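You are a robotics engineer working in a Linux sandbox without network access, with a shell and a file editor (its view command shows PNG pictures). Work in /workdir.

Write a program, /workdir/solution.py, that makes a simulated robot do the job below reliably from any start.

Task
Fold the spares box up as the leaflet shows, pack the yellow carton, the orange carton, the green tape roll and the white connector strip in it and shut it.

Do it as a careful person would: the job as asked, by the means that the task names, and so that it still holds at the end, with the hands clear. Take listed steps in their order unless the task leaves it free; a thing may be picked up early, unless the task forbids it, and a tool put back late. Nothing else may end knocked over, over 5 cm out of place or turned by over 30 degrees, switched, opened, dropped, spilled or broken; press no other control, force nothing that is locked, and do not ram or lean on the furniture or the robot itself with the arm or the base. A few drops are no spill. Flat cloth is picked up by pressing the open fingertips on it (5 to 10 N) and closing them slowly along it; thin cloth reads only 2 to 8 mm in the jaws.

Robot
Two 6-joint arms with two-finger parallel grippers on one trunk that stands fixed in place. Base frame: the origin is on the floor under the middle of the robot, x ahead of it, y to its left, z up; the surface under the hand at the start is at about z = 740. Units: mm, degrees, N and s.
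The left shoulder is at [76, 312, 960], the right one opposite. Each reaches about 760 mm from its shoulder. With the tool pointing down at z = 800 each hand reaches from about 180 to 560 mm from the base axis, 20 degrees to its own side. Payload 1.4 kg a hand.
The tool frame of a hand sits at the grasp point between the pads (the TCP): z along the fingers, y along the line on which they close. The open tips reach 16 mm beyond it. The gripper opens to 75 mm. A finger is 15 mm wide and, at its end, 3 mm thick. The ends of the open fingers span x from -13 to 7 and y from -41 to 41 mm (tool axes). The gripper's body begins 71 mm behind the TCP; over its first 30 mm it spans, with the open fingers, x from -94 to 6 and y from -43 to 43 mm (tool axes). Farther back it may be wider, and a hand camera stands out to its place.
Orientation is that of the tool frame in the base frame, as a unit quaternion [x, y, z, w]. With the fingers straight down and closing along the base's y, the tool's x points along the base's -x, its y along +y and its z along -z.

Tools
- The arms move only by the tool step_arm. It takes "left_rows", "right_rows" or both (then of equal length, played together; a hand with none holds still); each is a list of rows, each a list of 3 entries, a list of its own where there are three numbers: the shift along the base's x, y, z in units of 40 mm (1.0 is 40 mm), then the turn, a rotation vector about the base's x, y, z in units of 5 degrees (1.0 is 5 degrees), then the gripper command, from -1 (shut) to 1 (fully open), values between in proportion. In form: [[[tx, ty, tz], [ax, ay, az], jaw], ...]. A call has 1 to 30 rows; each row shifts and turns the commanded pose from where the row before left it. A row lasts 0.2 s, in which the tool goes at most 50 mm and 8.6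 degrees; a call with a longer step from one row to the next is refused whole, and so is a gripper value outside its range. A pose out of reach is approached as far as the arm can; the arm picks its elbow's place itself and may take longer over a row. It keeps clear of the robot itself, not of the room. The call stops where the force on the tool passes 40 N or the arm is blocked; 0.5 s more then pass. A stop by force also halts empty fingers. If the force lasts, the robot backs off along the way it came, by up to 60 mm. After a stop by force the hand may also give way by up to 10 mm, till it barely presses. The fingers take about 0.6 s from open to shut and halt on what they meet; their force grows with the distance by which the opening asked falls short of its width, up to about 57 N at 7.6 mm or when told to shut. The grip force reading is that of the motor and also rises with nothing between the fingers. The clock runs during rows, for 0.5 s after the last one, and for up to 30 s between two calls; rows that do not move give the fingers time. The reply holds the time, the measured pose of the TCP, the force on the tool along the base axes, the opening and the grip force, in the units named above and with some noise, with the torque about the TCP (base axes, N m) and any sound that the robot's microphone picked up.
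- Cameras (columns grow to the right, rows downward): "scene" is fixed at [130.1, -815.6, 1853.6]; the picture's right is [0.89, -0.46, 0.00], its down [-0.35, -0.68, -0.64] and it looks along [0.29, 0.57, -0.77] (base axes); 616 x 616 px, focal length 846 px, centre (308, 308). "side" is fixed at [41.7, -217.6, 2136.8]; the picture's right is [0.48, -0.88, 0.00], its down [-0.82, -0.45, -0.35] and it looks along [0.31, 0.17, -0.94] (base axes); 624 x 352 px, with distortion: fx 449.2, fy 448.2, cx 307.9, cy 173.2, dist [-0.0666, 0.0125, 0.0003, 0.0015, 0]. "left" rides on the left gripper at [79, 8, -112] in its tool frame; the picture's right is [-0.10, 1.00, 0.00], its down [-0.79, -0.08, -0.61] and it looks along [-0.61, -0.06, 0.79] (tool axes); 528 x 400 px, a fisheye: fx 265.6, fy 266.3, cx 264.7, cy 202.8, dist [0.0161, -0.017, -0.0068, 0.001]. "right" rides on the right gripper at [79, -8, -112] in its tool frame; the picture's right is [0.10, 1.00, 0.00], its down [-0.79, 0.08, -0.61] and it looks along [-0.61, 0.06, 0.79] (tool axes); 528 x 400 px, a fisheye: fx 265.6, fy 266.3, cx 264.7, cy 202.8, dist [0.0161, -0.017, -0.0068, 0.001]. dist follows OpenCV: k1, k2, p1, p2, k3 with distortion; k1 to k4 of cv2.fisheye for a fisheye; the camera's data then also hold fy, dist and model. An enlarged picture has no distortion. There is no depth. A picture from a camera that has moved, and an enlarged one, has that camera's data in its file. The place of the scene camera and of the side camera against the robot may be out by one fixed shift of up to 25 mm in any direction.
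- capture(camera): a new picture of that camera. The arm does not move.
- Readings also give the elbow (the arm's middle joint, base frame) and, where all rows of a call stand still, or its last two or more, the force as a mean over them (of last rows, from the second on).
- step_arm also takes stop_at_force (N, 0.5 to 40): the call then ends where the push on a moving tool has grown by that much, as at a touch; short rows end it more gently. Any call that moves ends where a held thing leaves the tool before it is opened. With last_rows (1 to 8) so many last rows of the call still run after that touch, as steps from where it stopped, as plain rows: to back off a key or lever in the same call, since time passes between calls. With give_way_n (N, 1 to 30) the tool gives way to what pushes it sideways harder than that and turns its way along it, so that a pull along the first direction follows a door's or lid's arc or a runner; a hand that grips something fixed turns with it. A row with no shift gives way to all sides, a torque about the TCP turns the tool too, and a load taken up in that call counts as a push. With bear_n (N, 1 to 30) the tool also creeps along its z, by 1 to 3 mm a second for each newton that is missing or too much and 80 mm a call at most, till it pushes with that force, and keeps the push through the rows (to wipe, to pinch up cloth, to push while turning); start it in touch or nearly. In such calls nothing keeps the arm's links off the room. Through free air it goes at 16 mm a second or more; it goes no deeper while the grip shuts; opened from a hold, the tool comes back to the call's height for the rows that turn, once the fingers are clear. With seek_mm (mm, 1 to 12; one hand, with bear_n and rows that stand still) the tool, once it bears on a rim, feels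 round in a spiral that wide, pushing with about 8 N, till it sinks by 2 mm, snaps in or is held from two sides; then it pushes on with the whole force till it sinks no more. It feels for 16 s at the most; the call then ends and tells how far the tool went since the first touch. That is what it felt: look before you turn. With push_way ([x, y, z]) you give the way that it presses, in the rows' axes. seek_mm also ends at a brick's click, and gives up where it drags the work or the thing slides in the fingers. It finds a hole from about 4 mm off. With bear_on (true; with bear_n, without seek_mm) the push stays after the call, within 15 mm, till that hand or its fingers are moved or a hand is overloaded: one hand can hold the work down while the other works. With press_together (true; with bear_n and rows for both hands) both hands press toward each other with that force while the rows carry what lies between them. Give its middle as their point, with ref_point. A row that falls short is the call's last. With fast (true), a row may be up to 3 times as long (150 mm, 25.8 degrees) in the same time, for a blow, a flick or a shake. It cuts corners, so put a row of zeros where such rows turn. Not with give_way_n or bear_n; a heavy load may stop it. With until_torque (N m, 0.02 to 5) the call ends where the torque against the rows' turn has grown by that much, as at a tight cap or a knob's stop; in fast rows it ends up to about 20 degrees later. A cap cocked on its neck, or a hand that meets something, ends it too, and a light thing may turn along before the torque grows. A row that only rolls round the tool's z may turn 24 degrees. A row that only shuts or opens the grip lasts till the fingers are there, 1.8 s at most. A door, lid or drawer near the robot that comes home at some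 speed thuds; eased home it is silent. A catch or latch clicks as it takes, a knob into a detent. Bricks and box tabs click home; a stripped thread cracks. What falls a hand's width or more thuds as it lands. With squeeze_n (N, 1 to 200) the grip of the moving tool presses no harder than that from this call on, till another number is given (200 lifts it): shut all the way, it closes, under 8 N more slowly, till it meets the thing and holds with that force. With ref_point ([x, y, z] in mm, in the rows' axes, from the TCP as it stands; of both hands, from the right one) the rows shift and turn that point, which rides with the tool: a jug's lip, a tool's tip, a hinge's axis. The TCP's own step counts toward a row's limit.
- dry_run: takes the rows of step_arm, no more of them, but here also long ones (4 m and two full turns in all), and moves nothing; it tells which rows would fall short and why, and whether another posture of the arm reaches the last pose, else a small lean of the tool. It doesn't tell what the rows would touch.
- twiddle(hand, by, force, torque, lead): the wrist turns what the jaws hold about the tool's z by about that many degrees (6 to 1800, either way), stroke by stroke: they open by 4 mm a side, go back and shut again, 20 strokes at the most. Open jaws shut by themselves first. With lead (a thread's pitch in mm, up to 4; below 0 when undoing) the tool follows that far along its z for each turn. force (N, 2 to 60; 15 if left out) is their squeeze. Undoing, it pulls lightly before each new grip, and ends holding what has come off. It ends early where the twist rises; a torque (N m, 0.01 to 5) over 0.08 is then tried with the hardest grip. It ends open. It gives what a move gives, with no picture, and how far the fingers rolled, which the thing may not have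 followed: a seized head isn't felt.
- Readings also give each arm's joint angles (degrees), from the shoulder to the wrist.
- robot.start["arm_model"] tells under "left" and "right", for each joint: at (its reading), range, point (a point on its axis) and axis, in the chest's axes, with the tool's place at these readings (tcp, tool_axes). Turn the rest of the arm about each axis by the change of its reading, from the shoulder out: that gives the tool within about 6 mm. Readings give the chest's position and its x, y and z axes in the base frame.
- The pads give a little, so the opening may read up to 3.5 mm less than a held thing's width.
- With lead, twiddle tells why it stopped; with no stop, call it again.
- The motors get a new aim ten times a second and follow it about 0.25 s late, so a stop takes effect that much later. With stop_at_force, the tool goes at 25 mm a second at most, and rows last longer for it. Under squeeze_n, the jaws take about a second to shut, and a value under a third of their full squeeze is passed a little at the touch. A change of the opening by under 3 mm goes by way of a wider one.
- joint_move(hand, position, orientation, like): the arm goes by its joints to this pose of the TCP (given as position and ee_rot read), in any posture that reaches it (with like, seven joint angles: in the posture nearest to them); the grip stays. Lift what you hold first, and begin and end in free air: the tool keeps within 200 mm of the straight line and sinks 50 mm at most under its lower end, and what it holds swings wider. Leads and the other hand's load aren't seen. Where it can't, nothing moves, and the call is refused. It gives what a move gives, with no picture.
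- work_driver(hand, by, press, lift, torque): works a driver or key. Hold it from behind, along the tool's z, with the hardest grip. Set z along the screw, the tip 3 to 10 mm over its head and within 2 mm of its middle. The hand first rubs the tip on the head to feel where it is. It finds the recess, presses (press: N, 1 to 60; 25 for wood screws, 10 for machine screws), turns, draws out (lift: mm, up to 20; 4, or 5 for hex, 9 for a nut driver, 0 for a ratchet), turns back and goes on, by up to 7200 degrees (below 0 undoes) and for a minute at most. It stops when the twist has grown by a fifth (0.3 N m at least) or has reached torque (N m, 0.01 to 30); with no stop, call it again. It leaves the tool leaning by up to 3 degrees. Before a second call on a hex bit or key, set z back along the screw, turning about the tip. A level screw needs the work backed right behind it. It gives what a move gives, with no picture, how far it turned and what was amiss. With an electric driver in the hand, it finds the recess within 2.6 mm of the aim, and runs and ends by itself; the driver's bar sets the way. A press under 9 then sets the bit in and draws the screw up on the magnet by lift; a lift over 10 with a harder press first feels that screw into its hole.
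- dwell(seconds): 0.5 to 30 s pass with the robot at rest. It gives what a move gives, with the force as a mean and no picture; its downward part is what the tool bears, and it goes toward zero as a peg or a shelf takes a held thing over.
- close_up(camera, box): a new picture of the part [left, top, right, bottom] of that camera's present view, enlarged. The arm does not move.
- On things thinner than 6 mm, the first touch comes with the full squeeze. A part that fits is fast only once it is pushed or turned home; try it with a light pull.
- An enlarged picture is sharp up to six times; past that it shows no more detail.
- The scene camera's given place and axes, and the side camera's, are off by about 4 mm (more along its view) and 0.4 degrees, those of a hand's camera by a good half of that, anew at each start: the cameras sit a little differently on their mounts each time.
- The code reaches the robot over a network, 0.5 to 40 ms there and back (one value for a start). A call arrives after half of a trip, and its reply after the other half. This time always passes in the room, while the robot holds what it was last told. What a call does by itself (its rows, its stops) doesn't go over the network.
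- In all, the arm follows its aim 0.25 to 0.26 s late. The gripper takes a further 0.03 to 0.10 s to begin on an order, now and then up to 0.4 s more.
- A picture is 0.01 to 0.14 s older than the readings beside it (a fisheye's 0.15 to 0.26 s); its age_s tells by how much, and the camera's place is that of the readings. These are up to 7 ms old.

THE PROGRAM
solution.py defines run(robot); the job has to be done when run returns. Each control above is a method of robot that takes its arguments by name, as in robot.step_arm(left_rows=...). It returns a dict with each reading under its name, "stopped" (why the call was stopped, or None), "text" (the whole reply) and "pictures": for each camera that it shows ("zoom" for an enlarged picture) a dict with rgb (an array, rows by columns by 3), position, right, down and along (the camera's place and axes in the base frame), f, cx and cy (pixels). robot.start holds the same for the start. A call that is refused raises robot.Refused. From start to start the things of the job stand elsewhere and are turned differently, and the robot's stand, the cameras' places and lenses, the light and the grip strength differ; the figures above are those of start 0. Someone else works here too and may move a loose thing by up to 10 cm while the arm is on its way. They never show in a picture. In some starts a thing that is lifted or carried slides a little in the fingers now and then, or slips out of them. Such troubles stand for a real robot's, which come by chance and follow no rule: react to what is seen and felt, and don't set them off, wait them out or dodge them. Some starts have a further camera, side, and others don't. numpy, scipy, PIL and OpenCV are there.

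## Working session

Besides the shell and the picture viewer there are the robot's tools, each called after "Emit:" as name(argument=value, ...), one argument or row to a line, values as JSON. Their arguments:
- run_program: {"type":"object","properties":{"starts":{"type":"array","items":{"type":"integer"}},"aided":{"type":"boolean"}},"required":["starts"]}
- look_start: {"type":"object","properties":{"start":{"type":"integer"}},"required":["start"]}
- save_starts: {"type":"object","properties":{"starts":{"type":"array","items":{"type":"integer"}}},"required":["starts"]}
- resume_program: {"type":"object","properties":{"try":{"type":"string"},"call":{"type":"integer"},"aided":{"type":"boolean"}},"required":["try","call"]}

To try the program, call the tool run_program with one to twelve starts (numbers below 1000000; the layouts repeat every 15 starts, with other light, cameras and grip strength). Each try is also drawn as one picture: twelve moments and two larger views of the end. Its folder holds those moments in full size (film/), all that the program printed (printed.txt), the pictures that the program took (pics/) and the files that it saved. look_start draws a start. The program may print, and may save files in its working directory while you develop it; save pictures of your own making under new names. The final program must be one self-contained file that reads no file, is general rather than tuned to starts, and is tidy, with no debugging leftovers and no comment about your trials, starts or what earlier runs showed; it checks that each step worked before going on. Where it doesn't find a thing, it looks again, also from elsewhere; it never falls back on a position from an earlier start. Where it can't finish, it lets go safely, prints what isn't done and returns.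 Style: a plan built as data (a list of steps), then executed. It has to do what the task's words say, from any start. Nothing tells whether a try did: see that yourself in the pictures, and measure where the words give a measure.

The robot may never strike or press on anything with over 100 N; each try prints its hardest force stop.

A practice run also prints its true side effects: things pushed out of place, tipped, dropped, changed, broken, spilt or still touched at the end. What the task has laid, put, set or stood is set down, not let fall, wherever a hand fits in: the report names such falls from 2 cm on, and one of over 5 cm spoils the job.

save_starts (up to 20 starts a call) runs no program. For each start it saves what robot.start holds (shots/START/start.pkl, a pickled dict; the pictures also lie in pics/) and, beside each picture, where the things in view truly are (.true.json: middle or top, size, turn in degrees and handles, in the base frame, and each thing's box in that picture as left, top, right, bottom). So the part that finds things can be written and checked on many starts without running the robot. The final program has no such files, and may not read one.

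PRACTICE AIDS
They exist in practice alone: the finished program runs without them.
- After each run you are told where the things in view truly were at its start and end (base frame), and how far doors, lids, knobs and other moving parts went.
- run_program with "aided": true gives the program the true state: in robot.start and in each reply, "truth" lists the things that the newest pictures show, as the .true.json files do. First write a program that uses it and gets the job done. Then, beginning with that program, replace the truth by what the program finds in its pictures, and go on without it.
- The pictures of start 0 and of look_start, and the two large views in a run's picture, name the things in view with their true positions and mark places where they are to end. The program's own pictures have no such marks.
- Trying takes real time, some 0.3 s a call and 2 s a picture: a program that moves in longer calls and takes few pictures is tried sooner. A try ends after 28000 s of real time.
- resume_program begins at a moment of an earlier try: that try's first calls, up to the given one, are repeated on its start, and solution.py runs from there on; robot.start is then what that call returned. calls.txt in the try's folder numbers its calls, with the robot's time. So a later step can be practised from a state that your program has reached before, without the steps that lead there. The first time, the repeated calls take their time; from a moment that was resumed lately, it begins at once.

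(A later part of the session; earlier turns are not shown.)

```bash
cd /workdir && cat src/60_cell.py src/80_steps.py
```

```text
# ---------------------------------------------------------------- the workplace

# A leg is a run of poses in the box frame, the options to move with, a pause after it, and
# whether it is for the helping hand. A way is one manner of doing something; each hand's
# first pose in it lies in free air.
Leg = namedtuple('Leg', 'poses options pause helping', defaults=({}, 0, False))
Way = namedtuple('Way', 'merit legs touches')
Choice = namedtuple('Choice', 'hand way hold')
SETTLE = -1
HOLD_FORCE = 14


class Cell:
    """The robot with all that it knows of the table."""

    def __init__(self, robot):
        self.robot = robot
        self.belief = Belief()
        self.arms = {hand: Arm(self, hand, robot.start) for hand in SIDE}
        self.obstacles = np.array([[2000.0, 0, 0, 1]])
        self.holder = None
        self.clicks = 0

    def call(self, name, **arguments):
        reply = getattr(self.robot, name)(**arguments)
        self.clicks += 'click' in reply['text']
        if 'left_position' in reply:
            for arm in self.arms.values():
                arm.read(reply)
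        return reply

    # ------------------------------------------------------------ looking

    def picture(self, hand):
        picture = self.call('capture', camera=hand)['pictures'][hand]
        return View(picture, hand, self.arms[hand].motors, self.arms[hand].way)

    def look(self, hand, loose=()):
        """Whether the blank, and each loose panel, is found from where the hand is."""
        view = self.picture(hand)
        if not self.belief.update(view, loose):
            return False
        found, due = self.belief.support(view) @ CARRIED
        return all(found[NUMBER[name]] >= max(6, 0.5 * due[NUMBER[name]]) for name in loose)

    def viewpoints(self, hand, point):
        """Poses from which the hand's camera sees the point, the nearest first."""
        rot = self.arms[hand].goal.rot
        now = wrap(atan(-rot[1, 0], -rot[0, 0]) - bearing(hand, point))
        for roll in (np.clip(now, -100, 100), 0, 75, -75):
            pose = Pose(point, rz(bearing(hand, point) + roll) @ DOWN, JAW_OPEN)
            with contextlib.suppress(Failed):
                pose = raised(hand, pose, self.safe_height() + 10)
                self.arms[hand].route(pose, self.safe_height())
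                yield pose

    def inspect(self, hand, *loose):
        """Find the box anew after it was handled, and the angles of the named panels."""
        rims = rim_points(self.belief.frames())
        point = rims[NUMBER[loose[0] if loose else 'base']].mean(0)
        for pose in self.viewpoints(hand, point):
            self.arms[hand].travel(pose)
            self.belief.expect_place(self.belief.place, 14)
            if self.look(hand, loose):
                return
        raise Failed('the box is not to be seen')

    # ------------------------------------------------------------ room to move

    def safe_height(self):
        return max(np.vstack(rim_points(self.belief.frames()))[:, 2].max() - TABLE, 35) + 40

    def room_for(self, hand, pose):
        balls = pose_balls(hand, pose)
        return shelf_clearance(balls) > 3 and clearance(balls, self.arms[OTHER[hand]].balls()) > 10

    def fits(self, place):
        return 350 < place[0] < 480 and -300 < place[1] < -255 + 160 * (self.belief.angle('lid flap') > 50) and abs(place[2]) < 20

    def _sweep(self, hand, poses, frames, touches, need):
        """Least margin of the arm in the poses and the balls that it fills; None if too tight."""
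        postures, least = [], 30
        for pose in poses:
            q, margin = inverse(hand, pose.tip, pose.rot)
            least = min(least, margin)
            if least < need:
                return None
            postures.append((q, pose.gap))
        balls = np.vstack([arm_balls(hand, *posture) for posture in postures])
        body = balls[balls[:, 3] > FINGER_BALLS[0, 3]]
        raised_balls = balls[balls[:, 2] > TABLE + 18]
        others = [name not in touches for name in PANELS]
        least = min(least, shelf_clearance(balls), clearance(balls, self.obstacles),
                    (body[:, 2] - body[:, 3]).min() - TABLE,
                    panel_clearance(frames, body)[others].min() + 4,
                    (panel_clearance(frames, raised_balls)[others].min() - 3) * 2 + need)
        return (least, balls) if least >= need else None

    def _holds(self, hand, place):
        """Poses in which shut fingers pin down a panel that lies flat."""
        rots, _ = self.belief.frames()
        spots = {'lid': (190, 245), 'base': (0,), 'front wall': (-110,), 'inner wall': (-160,)}
        for (lean, aside), name, roll in itertools.product(
                ((15, 0), (30, 0), (15, 25), (30, 25), (42, 0), (42, 20), (55, 0)), spots,
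                (0, 85, -85)):
            for v in spots[name] if rots[NUMBER[name]][2, 2] > cos(5) else ():
                tip = np.array([*place[:2], TABLE + CARD + 2]) + rz(place[2])[:, 1] * v
                yield Pose(tip, rz(bearing(hand, tip)) @ ry(-lean) @ rx(-aside * SIDE[hand])
                           @ rz(roll) @ DOWN, 0)

    def _rehearse(self, hand, way, place, frames, need):
        """Least margin of the way and the balls that its main hand fills; None if too tight."""
        sweeps, now = [], {}
        for helping, user in enumerate((hand, OTHER[hand])):
            legs = [leg for leg in way.legs if leg.helping == helping]
            if legs:
                now[user] = legs[0].poses[0]
                ends = [now[user]] + [leg.poses[-1] for leg in legs]
                sweeps.append(self._sweep(user, (placed(pose, place) for pose in ends), frames,
                                          way.touches, need))
                if not sweeps[-1]:
                    return None
        for leg in way.legs if len(now) > 1 else ():
            now[OTHER[hand] if leg.helping else hand] = leg.poses[-1]
            if clearance(*(pose_balls(user, placed(now[user], place)) for user in SIDE)) < need:
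                return None
        return min(sweep[0] for sweep in sweeps), sweeps[0][1]

    def _best(self, ways, place, held, need):
        """The best choice of hand, way and hold with the box at that place, or None."""
        frames, found = panel_frames(place, self.belief.angles), []
        for hand, way in itertools.product(SIDE, ways):
            sweep = self._rehearse(hand, way, place, frames, need)
            if sweep:
                found.append((way.merit + sweep[0] - 20 * (hand == self.holder), hand, way, sweep[1]))
        for _, hand, way, balls in sorted(found, key=lambda entry: -entry[0])[:4]:
            if not held:
                return Choice(hand, way, None)
            other = self.arms[OTHER[hand]]
            if self.holder == other.hand and clearance(balls, other.balls()) > 25:
                return Choice(hand, way, other.goal)
            for hold in self._holds(other.hand, place):
                sweep = self._sweep(other.hand, [hold], frames, (), need + 4)
                if sweep and clearance(balls, sweep[1]) > 30 + need:
                    return Choice(hand, way, hold)
        return None

    # ------------------------------------------------------------ acting on the box

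    def hold(self, hand, pose):
        arm = self.arms[hand]
        arm.travel(pose._replace(tip=pose.tip + 12 * UP))
        arm.work(pose, pose._replace(force=-HOLD_FORCE * UP), speed=15)
        self.holder = hand

    def let_go(self):
        if self.holder:
            arm, self.holder = self.arms[self.holder], None
            light = arm.goal._replace(force=np.zeros(3))
            arm.work(light, light._replace(tip=light.tip + 25 * UP), speed=40)
            arm.park()

    def approach(self, choice):
        """Bring the hands into place. False if the box turns out to be elsewhere."""
        arm, other = self.arms[choice.hand], self.arms[OTHER[choice.hand]]
        place = self.belief.place
        if choice.hold is not other.goal:
            if self.holder or choice.hold:
                self.arms[OTHER[self.holder or other.hand]].park()
            self.let_go()
            if choice.hold:
                self.hold(other.hand, choice.hold)
            else:
                other.park()
        self.belief.expect_place(place, 5)
        firsts = {other if leg.helping else arm: leg.poses[0] for leg in reversed(choice.way.legs)}
        if other in firsts:
            arm.park()
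        for user, pose in firsts.items():
            user.travel(placed(pose, place))
            if not self.look(user.hand):
                self.inspect(user.hand)
                return False
        return length((self.belief.place - place) * (1, 1, 3)) < 20

    def follow(self, hand, legs, place):
        for leg in legs:
            arm = self.arms[OTHER[hand] if leg.helping else hand]
            move = arm.drive if 'most' in leg.options else arm.work
            move(*(placed(pose, place) for pose in leg.poses), **leg.options)
            if leg.pause == SETTLE:
                arm.settle()
            elif leg.pause:
                self.call('dwell', seconds=leg.pause)

    def perform(self, ways, held=False):
        """Do one of the ways, first moving the box if none is open. Gives the choice made."""
        for _ in range(6):
            choice = self._best(ways, self.belief.place, held, 5)
            if choice is None:
                self._make_room(ways, held)
            elif self.approach(choice):
                self.follow(choice.hand, choice.way.legs, self.belief.place)
                return choice
        raise Failed('the box does not come within reach')

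    def _make_room(self, ways, held):
        """Slide the box to the nearest place at which one of the ways is open."""
        start = self.belief.place
        steps = np.array(list(itertools.product(range(-160, 101, 20), range(-150, 151, 25),
                                                range(-48, 49, 8))))
        for step in sorted(steps, key=lambda step: length(step * (1, 1, 2.5))):
            goal = start + step
            if self.fits(goal) and self._best(ways, goal, held, 10):
                choice = self._best(slide_ways(self.belief, goal), start, False, 4)
                if choice:
                    if self.approach(choice):
                        self.follow(choice.hand, choice.way.legs, self.belief.place)
                        self.belief.expect_place(goal, 8)
                        self.inspect(choice.hand, *choice.way.touches[:1])
                    return
        raise Failed('there is no place for the box from which the step can be done')


# ---------------------------------------------------------------- the steps

def raise_panel(cell, name, least):
    """Fold a panel up until it stays at that angle or more."""
    for _ in range(6):
        angle = cell.belief.angle(name)
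        if angle >= least:
            return
        hand = cell.perform(raise_ways(name, angle)).hand
        cell.belief.expect_angle(name, min(2.5 * angle + 12, 80), 10)
        cell.inspect(hand, name)
    raise Failed(f'the {name} does not stay up')


def fold_ear(cell, name, least):
    """Turn an ear in, while the other hand holds the blank, until it stays there."""
    for _ in range(4):
        if cell.belief.angle(name) >= least:
            return
        hand = cell.perform(ear_ways(cell.belief, name), held=True).hand
        side = PANELS[name].parent
        cell.belief.expect_angle(side, cell.belief.angle(side), 4)
        cell.belief.expect_angle(name, 80, 10)
        cell.inspect(hand, name)
    raise Failed(f'the {name} does not stay in')
```

```bash
cd /workdir && cat src/70_folds.py
```

```text
# ---------------------------------------------------------------- ways to fold

SIZE = {'left side': 48, 'right side': 48, 'left lid wing': 40.5, 'right lid wing': 40.5,
        'lid flap': 39, 'inner wall': 45.3, 'front wall': 56}
PRESS = 19
CREEP = 12  # seconds for which a fold is held so that it sets
FULL = {'squeeze_n': 200}
TOP = 135


def springs_back_to(angle):
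    return 0.62 * angle - 4


class Site:
    """Frame on the table under a crease: x outward across it, y along it, z up."""

    def __init__(self, name, facing, along=0, lean=0):
        panel = PANELS[name]
        self.axes = rz(atan(*panel.outward[::-1]))
        self.origin = np.array([*panel.crease, 0]) + self.axes[:, 1] * along
        self.facing, self.lean = facing, lean

    def pose(self, out, up, tilt, gap, shift=0, press=0, at=0):
        """The hand with its jaws across the crease and its top leaning outward by tilt.

        The point (out, up) lies on the line of the fingertips, shift outward of their middle;
        the hand presses down on the point of that line that lies at outward of their middle.
        """
        rot = self.axes @ ry(tilt) @ rx(self.lean) @ rz(-90 * self.facing) @ DOWN
        tip = self.origin + self.axes @ [out, 0, up] - rot[:, 1] * self.facing * shift
        return Pose(tip, rot, gap, -press * UP, np.array([0, at * self.facing, 0.0]))

    def pinning(self, pin, roll, gap, press=PRESS, up=2):
        """The inner fingertip stands so far inside the crease and the hand rolls inward on it."""
        return self.pose(-pin, up, -roll, gap, -gap / 2, press, -gap / 2)

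    def swung(self, pose, angle):
        """The pose folded up about the crease."""
        rot, pivot = turn(-self.axes[:, 1] * angle), self.origin + UP * CARD / 2
        return pose._replace(tip=pivot + rot @ (pose.tip - pivot), rot=rot @ pose.rot)


def lift_edge(site, size, angle, roll):
    """Pinch a low panel between its edge and its crease and roll it up.

    The outer fingertip stays on the table until the inner one has slid to the crease.
    """
    span = size * cos(angle)

    def beyond(out, up, tilt, gap=JAW_OPEN, press=0):
        return site.pose(span + out, up, tilt, gap, gap / 2, press)

    clear = 5 + angle / 10
    gaps = np.arange(span + 3, JAW_OPEN - 2.5, 3.2)[::-1]
    slide = [beyond(np.interp(gap, (62 - angle / 2, JAW_OPEN), (-4, clear)), -1, atan(CARD, gap),
                    gap, 13) for gap in gaps]
    pinch = [beyond(-4, -1, tilt, span + 1, press) for tilt, press in ((3, 15), (2, 17), (0.5, PRESS))]
    pinch += [site.pinning(0, part, span - 2, PRESS * min(1, 1.4 - part / 80))
              for part in (2, 5, 8, *range(12, roll, 5), roll)]
    opening = [site.pinning(0, min(roll, part), gap, 6) for part, gap in
               zip(np.linspace(roll, 36, 5), np.linspace(span - 2, size + 14, 5))]
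    return [Leg([beyond(clear, 16 + size * sin(angle), 4), beyond(clear, 4, 4)], {}, SETTLE),
            Leg([beyond(clear, -1, 3.5), beyond(clear, -1, 2.5, press=13)] + slide,
                {'speed': 12, **FULL}),
            Leg([pose._replace(gap=span - 12) for pose in pinch], {'squeeze_n': 16}, CREEP / 2),
            Leg(opening + [site.pinning(1, min(roll, 36), size + 14, 0, 8), site.pinning(22, min(roll, 36) * 0.8, size + 14, 0, 45)])]


def face_grip(site, size, angle, tilt):
    """Legs that take a raised panel flat between the pads, and the poses of that grip."""
    depth = min((size * sin(angle) - 2 - 13 * sin(abs(site.lean))) / cos(tilt), size - 15)
    skew = depth * cos(angle + tilt) / sin(angle + tilt)
    clear = np.interp(angle, (15, 60), (5, 18))

    def at(fold, lean, gap, deeper=0, shift=0, press=0):
        return site.pose(size * cos(fold) - (depth + deeper) * sin(lean),
                         size * sin(fold) + CARD / 2 - (depth + deeper) * cos(lean),
                         lean, gap, shift, press)

    def gripping(fold, gap=0, press=0, drawn=False):
        return at(fold, 90 - fold, gap, -depth - 14 if drawn else 0, 0, press)

    wide = skew + clear + 18
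    shut = [at(angle, tilt, gap, 1, max(skew / 2, gap / 2 - clear * gap / wide))
            for gap in [*np.linspace(wide, 0, 6), 0, 0]]
    return [Leg([at(angle, tilt, wide, deeper, wide / 2 - clear) for deeper in (-depth - 16, -depth - 6)],
                {}, SETTLE),
            Leg(shut + [gripping(90 - tilt)], {'speed': 40, **FULL})], gripping


def bend_over(site, size, angle, tilt, roll):
    """Grip a raised panel and bend it past upright."""
    legs, gripping = face_grip(site, size, angle, tilt)
    rest = max(angle, springs_back_to(90 + roll)) + 8
    return legs + [
        Leg([gripping(fold, press=5) for fold in np.linspace(90 - tilt, 90 + roll, 10)[1:]],
            {'speed': 40}, CREEP),
        Leg([gripping(fold, press=2) for fold in np.linspace(90 + roll, rest, 6)]
            + [gripping(rest, gap) for gap in (5, 10, 20, 40)] + [gripping(rest, 40, drawn=True)])]


def raise_ways(name, angle):
    """Ways to bring a side, wing, flap or the inner wall further up."""
    size, ways = SIZE[name], []
    spread = 18 if 'wing' in name or 'wall' in name else 45
    carried = [other for other in PANELS if _hangs_on(other, name)]
    for facing, along in itertools.product((1, -1), (0, spread, -spread)):
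        if name == 'front wall':
            along, carried = 18 * facing, carried + ['left front ear', 'right front ear']
        for roll in (26, 32, 40, 48, 56) if angle < 45 else ():
            legs = lift_edge(Site(name, facing, along), size, max(angle, 0), roll)
            ways.append(Way(3 * roll - abs(along) / 10, legs, carried))
        tilts = {min(limit, max(0, slope - angle)) for slope in (52, 65, 85) for limit in (8, 50)}
        rolls = (42, 48, 55, 62)
        for tilt, roll, lean in itertools.product(tilts, rolls, (0, 22, -22)):
            if name != 'front wall' and angle + tilt > 51 and size * sin(angle) > 8 + abs(lean) / 3:
                legs = bend_over(Site(name, facing, along, lean), size, angle, tilt, roll)
                ways.append(Way(100 + 4 * roll + tilt / 2 - abs(along) / 10 - abs(lean) / 2, legs, carried))
    return ways


def ear_ways(belief, name):
    """Ways to take an ear between the pads and turn it about its crease."""
    panel, ways = PANELS[name], []
    side, angle = panel.parent, belief.angle(name)
    upward = np.array([np.sign(panel.crease[0]), 0, 0])
    outward = np.array([*panel.outward, 0.0])

    def at(fold, lean, gap, height=24, skew=0):
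        angles = belief.angles
        angles[[NUMBER[side], NUMBER[name]]] = lean, fold
        rots, shifts = panel_frames((0, 0, 0), angles)
        rot, shift = rots[NUMBER[name]], shifts[NUMBER[name]] - TABLE * UP
        point = (np.array([PANELS[side].crease[0], panel.crease[1], 0]) + upward * height
                 + outward * (32 + 8 * facing))
        axes = np.array([outward * facing, np.cross(outward * facing, upward), -upward]).T
        return Pose(rot @ point + shift, rot @ turn(crease_axis(panel) * skew) @ axes, gap)

    rest = springs_back_to(TOP)
    for facing, skew, lean in itertools.product((1, -1), (0, 25), (82, 92)):
        first = angle + skew
        shut = [at(angle + skew * part, lean, 40 * (1 - part), 24, skew * (1 - part))
                for part in (0.25, 0.5, 0.75, 1, 1, 1)]
        ways.append(Way(-skew / 5 - lean / 2, [
            Leg([at(angle, lean, 40, height, skew) for height in (62, 24)], {'speed': 60}),
            Leg(shut + [at(fold, 88, 0) for fold in np.linspace(first, (first + TOP) / 2, 6)], FULL),
            Leg([at(fold, 88, 0) for fold in np.linspace((first + TOP) / 2, TOP + 4, 6)], {}, CREEP),
            Leg([at(fold, 88, 0) for fold in np.linspace(TOP, rest + 12, 5)]
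                + [at(rest + 5, 86, gap) for gap in (8, 16, 30, 40)] + [at(rest + 5, lean, 40, 66)])],
            [name, side]))
    return ways


FRONT = ['front wall', 'wall top', 'inner wall', 'left front ear', 'right front ear']


def front_wall_ways(belief):
    """Ways to grip the inner wall and swing the front wall up by it."""
    start, angle, ways = belief.angle('front wall'), belief.angle('inner wall'), []
    for facing, tilt, end in itertools.product((1, -1), (50, 40, 30), (92, 80)):
        wall = Site('front wall', facing)
        legs, gripping = face_grip(Site('inner wall', facing), SIZE['inner wall'], angle, tilt)
        legs = [leg._replace(poses=[wall.swung(pose, start) for pose in leg.poses]) for leg in legs]
        held, rest = gripping(90 - tilt), springs_back_to(end) + 5
        pushing = held._replace(force=-3 * wall.axes[:, 0] - UP)
        ways.append(Way(tilt + end, legs + [
            Leg([wall.swung(pushing, fold) for fold in np.linspace(start, end, 12)], {'most': 8}, CREEP),
            Leg([wall.swung(held, fold) for fold in np.linspace(end, rest, 5)]
                + [wall.swung(gripping(90 - tilt, *values), rest)
                   for values in ((5,), (15,), (40,), (40, 0, True))])], FRONT))
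    return ways


def wall_top_ways(belief):
    """Ways to break the wall top's first crease while the pads hold its second one flat."""
    wall, ways = belief.angle('front wall'), []
    for facing, roll in itertools.product((1, -1), (55, 48, 40)):
        site = Site('front wall', facing, 18 * facing)

        def at(fold, roll, gap, shift=0, radius=46, above=0, press=0):
            return site.pose(radius * cos(fold) - above * sin(roll),
                             radius * sin(fold) + CARD / 2 + above * cos(roll), -roll, gap, shift, press)

        grip = [at(wall + (78 - wall) * part, -12, 50 * (1 - part), -14 * (1 - part))
                for part in (0, 0.2, 0.4, 0.6, 0.8, 1, 1, 1)]
        bend = [at(fold, part, 0, 0, 47.5, press=3)
                for fold, part in zip(np.linspace(78, 60, 10), np.linspace(-12, roll, 10))]
        back = [at(60, part, 0, 0, 48) for part in np.linspace(roll, 24, 4)]
        ways.append(Way(roll, [
            Leg([at(wall, -5, 50, -14, above=72), at(wall, -5, 50, -14, above=62)], {}, SETTLE),
            Leg(grip, {'speed': 50, **FULL}),
            Leg(bend[:5], {'most': 14}),
            Leg(bend[5:], {'most': 14}, CREEP),
            Leg(back + [at(60, 24, gap, 0, 48, above) for gap, above in ((6, 0), (16, 3), (40, 12), (40, 66))])],
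            FRONT))
    return ways


def inner_wall_ways(belief):
    """Ways to press the inner wall down over the ears and pinch its tabs into the slots."""
    wall, start, ways = belief.angle('front wall'), belief.angle('inner wall'), []
    for facing, lean in itertools.product((1, -1), (20, 8)):
        site = Site('front wall', facing, 55 * facing)

        def at(fold, bend, tilt=lean, gap=68, press=0, above=0):
            top = fold + min(90, 0.6 * bend)
            out, up = (48.5 * f(fold) + 7 * f(top) + 35 * f(fold + bend)
                       + (CARD / 2 + above) * f(fold + bend - 90) for f in (cos, sin))
            return site.pose(out, up + CARD / 2, tilt, gap, -gap / 2, press, -gap / 2)

        bend = max(start, 76)
        push = [at(*angles) for angles in np.linspace((wall, start), (72, bend), 5)]
        over = [at(*angles, press=press) for *angles, press in np.linspace((72, bend, 2), (74, 140, 10), 9)]
        back = [at(fold, 140, lean, gap, 10) for fold, gap in np.linspace((76, 60), (90, 32), 6)]
        shut = [at(90, *values, 10) for values in ((148, lean * 0.8, 27), (156, lean * 0.6, 22),
                                                   (164, lean * 0.3, 18), (172, 0, 14), (180, -4, 10))]
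        rock = [Site('front wall', facing, 55 * facing, a * facing).pose(-3.5, up, 0, 10, 0, press) for a, up, press in ((15, 7, 8), (26, 13, 12), (26, 13, 22), (26, 13, 30), (26, 13, 35), (20, 13, 3))]
        ways.append(Way(lean, [
            Leg([at(wall, start, above=above) for above in (40, 12)], {'speed': 60}, SETTLE),
            Leg(push + over[:1], {'speed': 40, **FULL}),
            Leg(over, {'most': 10}),
            *[Leg([pose]) for pose in back[1::2] + shut + rock],
            Leg([site.pose(-3.5, up, tilt, gap) for up, tilt, gap in ((18, 0, 16), (25, 0, 40), (70, 0, 40))])], FRONT + ['left side', 'right side', 'base']))
    return ways


LID = [name for name in PANELS if _hangs_on(name, 'back wall')]


def front_wall_grip(facing):
    """The helping hand's legs: grip the finished front wall, lean out as a shoehorn, leave."""
    site = Site('front wall', facing, 10 * facing)

    def at(up, tilt, gap, press=0, drawn=0):
        return site.pose(-3.5 - (51 - up) * sin(tilt) / cos(tilt) + drawn * sin(tilt),
                         up + drawn * cos(tilt), tilt, gap, 0, press)

    def leg(*poses, **options):
        return Leg(list(poses), {'speed': 50, **options}, 0, True)

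    return (leg(at(85, 0, 34), at(27, 0, 34), at(27, 0, 18), *[at(27, 0, 0)] * 3, at(27, 0, 0, 6), **FULL),
            leg(at(27, 0, 0), at(27, 0, 19), at(27, 0, 19), at(39, 5, 19), at(39, 24, 19), at(39, 24, 15.5)),
            leg(at(39, 24, 15.5, drawn=22), at(39, 24, 15.5, drawn=60), speed=25))


def lid_ways(belief):
    """Ways to raise the back wall and bring the lid down, its flap led in by the helping hand."""
    ways = []
    for facing, grip_facing, lift, tilt in itertools.product((1, -1), (1, -1), (52, 42, 34), (54, 46, 38)):
        site, (grip, shoehorn, leave) = Site('back wall', facing), front_wall_grip(grip_facing)
        wall, lid, legs = belief.angle('back wall'), belief.angle('lid'), [grip]

        def on_lid(fold, bend, reach=125, above=0, press=0):
            out, up = (48.2 * f(fold) + reach * f(fold + bend) + (3 + above) * f(fold + bend - 90)
                       for f in (cos, sin))
            return site.pose(out, up + CARD / 2, tilt, 0, 0, press)

        if wall < 18:
            flap = min(belief.angle('lid flap'), 85)
            taking, gripping = face_grip(Site('lid flap', facing), SIZE['lid flap'], flap, 90 - flap)
            wall, lid = springs_back_to(lift), 0
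            legs += taking + [
                Leg([site.swung(gripping(flap - fold / 4), fold) for fold in np.linspace(0, lift, 8)],
                    {'speed': 70}, CREEP),
                Leg([site.swung(gripping(flap - fold / 4), fold) for fold in np.linspace(lift, wall + 4, 4)]
                    + [site.swung(gripping(flap, *values), wall + 4)
                       for values in ((6,), (20,), (40,), (40, 0, True))], {'speed': 70}),
                Leg([on_lid(wall, 0, 205, -60)._replace(gap=40)])]

        def shovel(fold, reach=125):
            return on_lid(fold, lid, reach, 28 * math.tan(np.clip(100 - tilt - fold - lid, 0, 45) * RAD))

        legs += [Leg([on_lid(wall, lid, 200, 0), on_lid(wall, lid, 185, 30), on_lid(wall, lid, 135, 32)]),
                 Leg([shovel(fold) for fold in np.linspace(wall, 90, 9)], {'speed': 70}),
                 Leg([on_lid(90, bend) for bend in np.linspace(lid, max(lid, 30), 5)], {'speed': 60}),
                 shoehorn,
                 *[Leg([on_lid(90, bend)], {'speed': 30}) for bend in np.linspace(max(lid, 30), 83, 7)[1:]],
                 leave,
                 Leg([on_lid(90, 90, press=3), on_lid(90, 90, press=18)], {'speed': 25}, CREEP),
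                 Leg([on_lid(90, 90), on_lid(90, 90, above=50)], {'speed': 30})]
        ways.append(Way(lift + tilt, legs, LID + FRONT))
    return ways


def slide_ways(belief, goal):
    """Ways to slide the box to a place: by a standing side, or under a fingertip."""
    start, ways = belief.place, []
    step = np.r_[(rz(-start[2]) @ (goal - start))[:2], goal[2] - start[2]]

    def along_the_way(pose, part=1.0):
        pose = placed(pose, step * part)
        return pose._replace(tip=pose.tip - TABLE * UP)

    for name, facing, along in itertools.product(('left side', 'right side'), (1, -1), (0, 35, -35)):
        angle, site = belief.angle(name), Site(name, facing, along)
        for lean in (max(angle, 75), 90) if angle > 55 else ():
            def at(radius, gap):
                return site.pose(radius * cos(lean), radius * sin(lean) + 1.4, 90 - lean, gap)
            ways.append(Way(20 - abs(along) / 10 - abs(lean - angle) / 3, [
                Leg([at(64, 44), at(24, 44)], {'speed': 60}),
                Leg([at(24, gap) for gap in (30, 20, 10, 0, 0, 0)]
                    + [along_the_way(at(25, 0), part) for part in np.linspace(0, 1, 8)],
                    {'speed': 70, 'spin': 20, **FULL}),
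                Leg([along_the_way(at(*values)) for values in ((25, 10), (25, 44), (64, 44))])],
                [name]))
    return ways
```

```bash
cd /workdir && cat dev/wrap.py dev/mock.py dev/ed.py dev/sheet.py solution.py; ls runs | tail -5; ls runs/074_start14 | head -100; tail -80 runs/074_start14/printed.txt
```

```text
import sys,pickle,os,time
sys.path.insert(0,'/workdir/dev')
import main
from main import *
np.set_printoptions(precision=1,suppress=True,linewidth=200)
LOG=[]; CK={}; TR={}; FRESH={}
short=lambda n:''.join(w[0] for w in n.split())
def note(r):
    if 'truth' in r:
        FRESH.clear(); FRESH.update({t['name'].replace('spares box ',''):t for t in r['truth']}); TR.update(FRESH)
_call=Cell.call
def call(s,name,**k):
    F0=getattr(s,'F',None); r=_call(s,name,**k); s.n=getattr(s,'n',0)+1; note(r); s.last=r if name!='capture' and name!='close_up' else None; s.last and s.last.pop('pictures',0); s.F={h:np.array(r[h+'_force']) for h in SIDE} if 'left_force' in r else F0
    if name in('capture','close_up'): s.lastpic=r['pictures'].get(k['camera'])
    else:
        x=[l for l in r['text'].split('\n') if not l.startswith(('left_','right_','chest','time')) and 'joints allow' not in l and 'stops so far' not in l and 'stopped in' not in l]
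        if x or r['stopped']: print('   !!',s.n,(r['stopped'] or '').replace('stopped in ','').replace(' hand)',')').split(';')[0].split('(the read')[0].replace('the force on the tool passed its limit at','force')[:70],x or '',*((F0[s.holder],s.F[s.holder]) if s.holder and r['stopped'] else ()))
    return r
Cell.call=call
def draw(rgb,B,v,S=1):
    im=cv2.resize(rgb[...,::-1],None,fx=S,fy=S,interpolation=cv2.INTER_CUBIC); B.aim(v); o=B.outline(v)
    if len(o.panel):
        f=v.edge_strength(o.pixels,o.normals,1).max(1)>.09
        for p,k in zip(o.pixels,f): cv2.circle(im,tuple(int(x) for x in ((p+.5)*S-.5)*16),20,(255,255,0) if k else (0,0,255),-1,cv2.LINE_AA,4)
    return im
_pic=Cell.picture
def picture(s,h):
    v=_pic(s,h); v.n=s.n; v.pic=s.lastpic; del s.lastpic
    if not MOCK: LOG.append(dict(n=s.n,pic=dict(v.pic,rgb=cv2.imencode('.png',v.pic['rgb'])[1]),hand=h,motors=v.motors,way=v.way,belief=pickle.dumps(s.belief),truth=dict(FRESH)))
    return v
Cell.picture=picture
_upd=Belief.update; MOCK=[]
def update(s,v,loose=()):
    if MOCK: return True
    ok=_upd(s,v,loose); LOG and LOG[-1].update(loose=loose)
    if hasattr(v,'n'):
        cv2.imwrite(f'v{v.n:04d}_{v.hand[0]}.jpg',draw(v.pic['rgb'],s,v)); s.sup=s.support(v).sum(1)
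        if not ok: print('   NOFIT',v.n,s.sup)
    return ok
Belief.update=update
def ckpt(c,tag=''):
    r=c.robot; c.robot=None; CK[c.n]=pickle.dumps((c,TR)); c.robot=r; print('CK',c.n,tag)
def begin(robot,run=None,n=None):
    if run:
        old=pickle.load(open(f'/workdir/runs/{run}/ck.pkl','rb')); CK.update({k:v for k,v in old.items() if k<=n}); c,t=pickle.loads(old[n]); TR.update(t); c.robot=robot; c.belief.heeded=np.ones(15,bool); [setattr(a,'goal',a.goal._replace(lever=np.zeros(3))) for a in c.arms.values()]
    else: c=Cell(robot); c.n=0
    robot.cell=c; note(robot.start); return c
def end(): pickle.dump(CK,open('ck.pkl','wb')); pickle.dump(LOG,open('log.pkl','wb'))
def state(c,t='',names=None):
    B=c.belief; b=FRESH.get('spares box')
    print(c.n,t,'%d,%d,%d'%tuple(B.place.round()),'/%d,%d,%d t%d'%(*b['centre'][:2],b['yaw'],b['tilt']) if b else '',' '.join('%s=%d/%s'%(short(n),round(B.angle(n)),'%d'%round(FRESH[n]['now']) if n in FRESH else '?') for n in (names or PANELS) if names or abs(B.angle(n))>3 or abs(FRESH.get(n,{}).get('now',0))>3),getattr(B,'sup',''))
def shot(c,tag,P=None,rad=170,cam='scene'):
    if MOCK: return
    import mot
    if cam in SIDE:
        v=_pic(c,cam); del c.lastpic; c.belief.aim(v); q=v.project(P); k=rad*266/length(P-v.eye)
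        try: r=c.call('close_up',camera=cam,box=[int(x) for x in np.clip([q[0]-k,q[1]-k,q[0]+k,q[1]+k],0,[528,400]*2)]); cv2.imwrite(f'v{c.n:04d}_s{tag}.jpg',r['pictures']['zoom']['rgb'][...,::-1])
        except c.robot.Refused: print('no view',q)
        return
    p=c.fixed[cam]; P=np.r_[c.belief.place[:2],770] if P is None else P
    r=c.call('close_up',camera=cam,box=[int(x) for x in mot.zbox(p,P,rad)]); cv2.imwrite(f'v{c.n:04d}_s{tag}.jpg',r['pictures']['zoom']['rgb'][...,::-1])
def load(run):
    L=pickle.load(open(f'/workdir/runs/{run}/log.pkl','rb'))
    for l in L: l['pic']['rgb']=cv2.imdecode(l['pic']['rgb'],1)
    return L
VERB=[0]
_follow=Cell.follow
def follow(s,h,legs,place):
    out=[]
    for leg in legs:
        _follow(s,h,[leg],place); a=s.arms[OTHER[h] if leg.helping else h]; d=(a.pose().tip-a.goal.tip)@rz(place[2])
        if leg.pause!=SETTLE: out.append('g%.0f%s%s'%(a.gap,'/%.0fN'%s.last[h+'_gripper_force'] if VERB[0] and s.last else '','(%d,%d,%d)'%tuple(d.round())+('F%d,%d,%d'%tuple((a.goal.force@rz(place[2])).round()) if 'most' in leg.options else '') if VERB[0] else '')+''.join(' %s%.0f'%(short(n),FRESH[n]['now']) for n in getattr(s,'watch',[]) if n in FRESH))
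        if VERB[0]>1: shot(s,'leg',a.goal.tip,VERB[0],*VERB[1:])
    print(s.n,' ',h[0],' | '.join(out))
Cell.follow=follow
_appr=Cell.approach
def approach(s,ch):
    s.watch=[n for n in ch.way.touches if n==ch.way.touches[0] or 'ear' not in n and 'side' not in n or VERB[0]>1 and n=='left front ear']; s.watch=s.watch+['wall top','front wall']*(s.watch==['inner wall']); r=_appr(s,ch); return r
Cell.approach=approach
_insp=Cell.inspect
def inspect(s,h,*loose): _insp(s,h,*loose); state(s,'seen',list(loose) or ['lid'])
Cell.inspect=inspect
_look=Cell.look
Cell.look=lambda s,h,loose=():(_look(s,h,loose) or bool(MOCK))
def init(c):
    b=TR['spares box']; c.belief.expect_place([*b['centre'][:2],b['yaw']],8); c.fixed={k:c.robot.start['pictures'][k] for k in ('scene','side')}
    for h in ('right','left'):
        a=c.arms[h]; p=c.belief.place
        for y,r in ((-40,50),(120,-50)) if h=='right' else ((260,-60),(230,10)):
            a.travel(raised(h,Pose(np.array([p[0]-40,p[1]+y,850]),rz(r)@DOWN,75),0)); c.look(h)
        a.park()
    state(c,'init')
def sync(c,sp=1.5):
    if MOCK: return
    for n in list(PANELS)[1:]:
        if n in FRESH: c.belief._reset(6+NUMBER[n],FRESH[n]['now'],sp)
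def cheat():
    def look(s,h,loose=()):
        v=s.picture(h); sync(s); LOG and LOG[-1].update(all=dict(TR)); s.belief.update(v); LOG and LOG[-1].update(loose=loose); return True
    Cell.look=look
def why(c,hand,way,place):
    fr=panel_frames(place,c.belief.angles); out=[]; now={}
    for leg in way.legs:
        h=OTHER[hand] if leg.helping else hand
        for p in ([leg.poses[0]] if h not in now else [])+[leg.poses[-1]]:
            p=placed(p,place); q,m=inverse(h,p.tip,p.rot); b=now[h]=arm_balls(h,q,p.gap); body=b[b[:,3]>6]; o=np.array([n not in way.touches for n in PANELS])
            pc=np.where(o,panel_clearance(fr,b[b[:,2]>758]),99); lim=np.minimum(q-JOINT_LOW,JOINT_HIGH-q)
            d={('q%d'%(lim.argmin()+1) if lim.min()==m else 'far'):m,'shelf':shelf_clearance(b),'obst':clearance(b,c.obstacles),'table':(body[:,2]-body[:,3]).min()-740,short(list(PANELS)[pc.argmin()]):pc.min()}
            if len(now)>1: d['arms']=clearance(*now.values())
            k=min(d,key=d.get); out.append('%s:%s%d'%(h[0],k+'=',d[k]))
    return ' '.join(out)
import sys,os,json,glob,runpy; sys.path.insert(0,'/workdir/dev')
import build; build.build()
import wrap as W
from wrap import *
W.MOCK.append(1)
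class Mock:
    class Refused(Exception): pass
    def __init__(s,st):
        s.start=pickle.load(open(f'/workdir/shots/{st}/start.pkl','rb')); T={}
        for f in glob.glob(f'/workdir/shots/{st}/pics/*.true.json'):
            for t in json.load(open(f))['things']: T[t['name']]=t
        s.start['truth']=list(T.values())
    def step_arm(s,**k):
        r=dict(stopped=None,text='time')
        for h,a in s.cell.arms.items():
            q=inverse(h,a.goal.tip,a.goal.rot)[0]; q=q-s.cell.belief.joint_error(h,forward(h,q),a.way); c=forward(h,q)
            r.update({h+'_joint angles':np.insert(q,2,0),h+'_position':c.tip-c.rot@TIP,h+'_finger_gap':a.goal.gap or s.zero,h+'_force':[0,0,0],h+'_gripper_force':0})
        return r
    zero=50
    def dwell(s,**k): return s.step_arm()
    def capture(s,camera): return dict(s.step_arm(),pictures=s.start['pictures'])
os.makedirs('/tmp/mock',exist_ok=True); os.chdir('/tmp/mock')
runpy.run_path('/workdir/solution.py')['run'](Mock(int(sys.argv[1]))); print('MOCK OK')
import re,glob
def _f(k): return glob.glob(f'/workdir/src/{k}*.py')[0] if k[0].isdigit() else f'/workdir/{k}'
def sub(k,old,new):
    f=_f(k); s=open(f).read(); assert s.count(old)==1,(k,s.count(old),old[:60]); open(f,'w').write(s.replace(old,new))
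def span(s,name):
    m=list(re.finditer(rf'^( *)(?:@\w+\n *)?(?:def|class) {name}\b',s,re.M)); assert len(m)==1,(name,len(m)); m=m[0]; ind=len(m[1])
    e=re.compile(rf'\n\n+(?= {{0,{ind}}}\S)|\s*\Z').search(s,m.end()); return m.start(),e.start()
def put(k,name,text):
    """replace a def (text='' deletes it)"""
    f=_f(k); s=open(f).read(); a,b=span(s,name); t=text.strip('\n')
    open(f,'w').write(s[:a]+t+s[b:] if t else s[:a].rstrip('\n')+s[b:])
def after(k,name,text):
    f=_f(k); s=open(f).read(); a,b=span(s,name); t=text.strip('\n')
    open(f,'w').write(s[:b]+('\n\n' if t[0]==' ' else '\n\n\n')+t+s[b:])
def show(k,*names):
    s=open(_f(k)).read()
    for n in names: a,b=span(s,n); print(s[a:b]+'\n')
import sys,glob,cv2,numpy as np,os
# sheet.py [run] [pattern] [cols] [size]
run=sys.argv[1] if len(sys.argv)>1 and sys.argv[1]!='-' else os.path.basename(sorted(glob.glob('/workdir/runs/*'))[-1])
pat=sys.argv[2] if len(sys.argv)>2 else '*'; cols=int(sys.argv[3]) if len(sys.argv)>3 else 4; S=int(sys.argv[4]) if len(sys.argv)>4 else 400
fs=sorted(set(sum([glob.glob(f'/workdir/runs/{run}/v{p}.jpg') for p in pat.split(',')],[]))); ims=[cv2.imread(f) for f in fs]
H=max(int(S*i.shape[0]/i.shape[1]) for i in ims); cols=min(cols,len(fs))
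W=np.zeros(((len(fs)+cols-1)//cols*H,cols*S,3),'u1')
for k,(f,i) in enumerate(zip(fs,ims)):
    i=cv2.resize(i,(S,int(S*i.shape[0]/i.shape[1])),interpolation=cv2.INTER_AREA); i=(255*(i/255.)**.75).astype('u1')
    cv2.putText(i,(f.split('/')[-2].split('start')[-1]+':' if '*' in run else '')+os.path.basename(f)[1:-4],(3,14),0,.45,(0,255,255),1); W[k//cols*H:k//cols*H+i.shape[0],k%cols*S:k%cols*S+S]=i
cv2.imwrite('/workdir/dev/a.png',W); print(len(fs),W.shape)
import sys
sys.path.insert(0,'/workdir/dev')
from wrap import *
def run(robot):
  c=begin(robot,'068_start14',308); B=c.belief; cheat()
  try:
    for n in ('right lid wing','left lid wing','lid flap'):
        raise_panel(c,n,72); ckpt(c)
    VERB[:]=[170]
    c.perform(lid_ways(B)); print(c.clicks)
    B.expect_angle('back wall',90,5); B.expect_angle('lid',50,5); c.arms['left'].park(); c.inspect('right'); state(c); ckpt(c)
  finally: end()
070_start14
071_start14
072_start14
073_start14
074_start14
calls.txt
ck.pkl
film
film.png
log.pkl
pics
printed.txt
solution.py
v0313_r.jpg
v0320_r.jpg
v0324_r.jpg
v0341_r.jpg
v0343_r.jpg
v0357_r.jpg
v0359_r.jpg
v0373_r.jpg
v0375_r.jpg
v0385_r.jpg
v0388_r.jpg
v0402_r.jpg
v0404_r.jpg
v0418_r.jpg
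v0420_r.jpg
v0432_r.jpg
v0434_r.jpg
v0446_r.jpg
v0448_r.jpg
v0453_r.jpg
v0456_l.jpg
v0466_l.jpg
v0469_r.jpg
v0483_r.jpg
v0485_r.jpg
v0495_r.jpg
v0497_r.jpg
v0499_sleg.jpg
v0501_sleg.jpg
v0503_sleg.jpg
v0505_r.jpg
v0508_l.jpg
v0510_r.jpg
v0512_sleg.jpg
v0516_sleg.jpg
v0518_sleg.jpg
v0521_sleg.jpg
v0523_sleg.jpg
v0525_sleg.jpg
v0527_sleg.jpg
v0529_sleg.jpg
v0531_sleg.jpg
v0533_sleg.jpg
v0535_sleg.jpg
v0537_sleg.jpg
v0539_sleg.jpg
v0541_sleg.jpg
v0543_sleg.jpg
v0545_sleg.jpg
v0547_sleg.jpg
v0557_sleg.jpg
v0562_sleg.jpg
v0566_r.jpg
   !! 316  ["right hand out of reach, approached as far as the arm can: row 1 (row 1: the arm can't take that pose from this posture; short by 0.0 mm and 3.0 degrees)"]
317   r g44 ls89 | g2 ls89 | g44 ls89
320 seen 451,-277,8 /448,-274,9 t0 ls=89/89 [ 83. 131.]
   !! 331 row 4 (right): force 40 N  
338   r g44 rlw0 | g27 rlw6 | g54 rlw6
341 seen 452,-268,8 /450,-271,9 t0 rlw=6/6 [113. 132.]
355   r g43 rlw8 | g35 rlw70 | g54 rlw39
357 seen 451,-267,8 /451,-269,9 t0 rlw=39/39 [117. 135.]
371   r g34 rlw40 | g19 rlw117 | g54 rlw66
373 seen 457,-263,8 /457,-266,9 t0 rlw=65/66 [143. 155.]
383   r g3 rlw89 | g3 rlw151 | g40 rlw90
385 seen 461,-260,8 /459,-263,9 t0 rlw=90/90 [139. 154.]
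CK 385 
400   r g44 llw2 | g37 llw37 | g54 llw17
402 seen 463,-263,8 /461,-263,8 t0 llw=17/17 [120. 130.]
416   r g42 llw19 | g34 llw56 | g55 llw30
418 seen 465,-263,7 /463,-262,8 t0 llw=30/30 [118. 128.]
430   r g38 llw31 | g31 llw63 | g54 llw36
432 seen 468,-264,6 /467,-261,7 t0 llw=36/36 [117. 129.]
444   r g36 llw38 | g21 llw84 | g54 llw48
446 seen 469,-264,5 /468,-261,6 t0 llw=47/48 [118. 133.]
451   r g44 ls89 | g2 ls90 | g44 ls90
453 seen 465,-261,13 /463,-262,14 t0 ls=90/90 [55. 82.]
464   l g2 llw52 | g2 llw136 | g40 llw81
466 seen 463,-265,14 /464,-260,14 t0 llw=81/81 [123. 132.]
CK 466 
481   r g42 lf2 | g36 lf62 | g54 lf34
483 seen 463,-260,13 /464,-261,13 t0 lf=33/34 [144. 166.]
493   r g2 lf69 | g2 lf152 | g40 lf91
495 seen 469,-257,14 /468,-259,14 t0 lf=91/91 [115. 155.]
CK 495 
503   r g44/0N(-4,0,-5) ls90 | g2/60N(-3,-1,-5) ls90 | g44/0N(2,2,-1) ls90
   NOFIT 505 [ 33. 106.]
505 seen 389,-107,14 /390,-112,13 t0 ls=90/90 [ 33. 106.]
   NOFIT 510 [ 44. 136.]
   !! 551 row 3 (left): the arm was blocked (hand on something outside) 
562   l g9/0N(-4,-3,-5) l-0 lf91 llw81 fw90 wt77 iw103 lfe90 | g2/60N(0,-4,3) l-0 lf84 rlw90 llw81 fw90 wt77 iw103 lfe90 | g2/60N(1,0,-2) l13 lf77 rlw90 llw81 fw90 wt77 iw103 lfe90 | g40/0N(0,1,-1) l-2 lf80 llw81 fw90 wt77 iw104 lfe90 | g40/0N(-3,1,-4) l-2 lf80 fw90 wt77 iw104 lfe90 | g0/46N(-12,5,-4) l-3 lf117 rlw90 llw81 fw90 wt77 iw104 lfe90 | g0/46N(-1,2,-3) bw6 fw90 wt77 iw104 lfe90 | g0/46N(-2,3,-2) bw6 fw90 wt77 iw104 lfe90 | g16/46N(-1,-3,-5) bw6 fw90 wt75 iw104 lfe90 | g0/46N(-1,3,-2) bw6 fw90 wt75 iw104 lfe90 | g0/46N(-1,2,-2) bw6 fw90 wt75 iw104 lfe90 | g0/46N(-1,2,-2) bw6 fw90 wt75 iw104 lfe90 | g0/46N(0,2,-2) bw6 fw90 wt75 iw104 lfe90 | g0/46N(-1,3,-2) bw6 fw90 wt75 iw104 lfe90 | g0/46N(-1,2,-1) bw6 fw90 wt75 iw104 lfe90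 | g15/46N(-2,1,-6) bw3 fw90 wt75 iw104 lfe90 | g0/46N(5,20,-45) bw4 fw90 wt75 iw104 lfe90 | g0/46N(-1,7,-12) bw4 fw90 wt75 iw104 lfe90
1
   NOFIT 566 [ 3. 27.]
566 seen 393,-112,13 /390,-110,13 t0 l=50/? [ 3. 27.]
566  393,-112,13 /390,-110,13 t0 fw=90/90 wt=75/75 iw=179/104 bw=90/? l=50/? lf=91/? rs=89/89 rfe=90/90 rbe=79/79 rlw=90/? ls=89/89 lfe=90/90 lbe=82/82 llw=81/? [ 3. 27.]
CK 566 
```

```bash
cd /workdir && python3 dev/sheet.py 074_start14 '0512_s*,0516_s*,0518_s*,0521_s*,0523_s*,0525_s*,0527_s*,0529_s*,0533_s*' 3 500
```

```text
9 (1500, 1500, 3)
```

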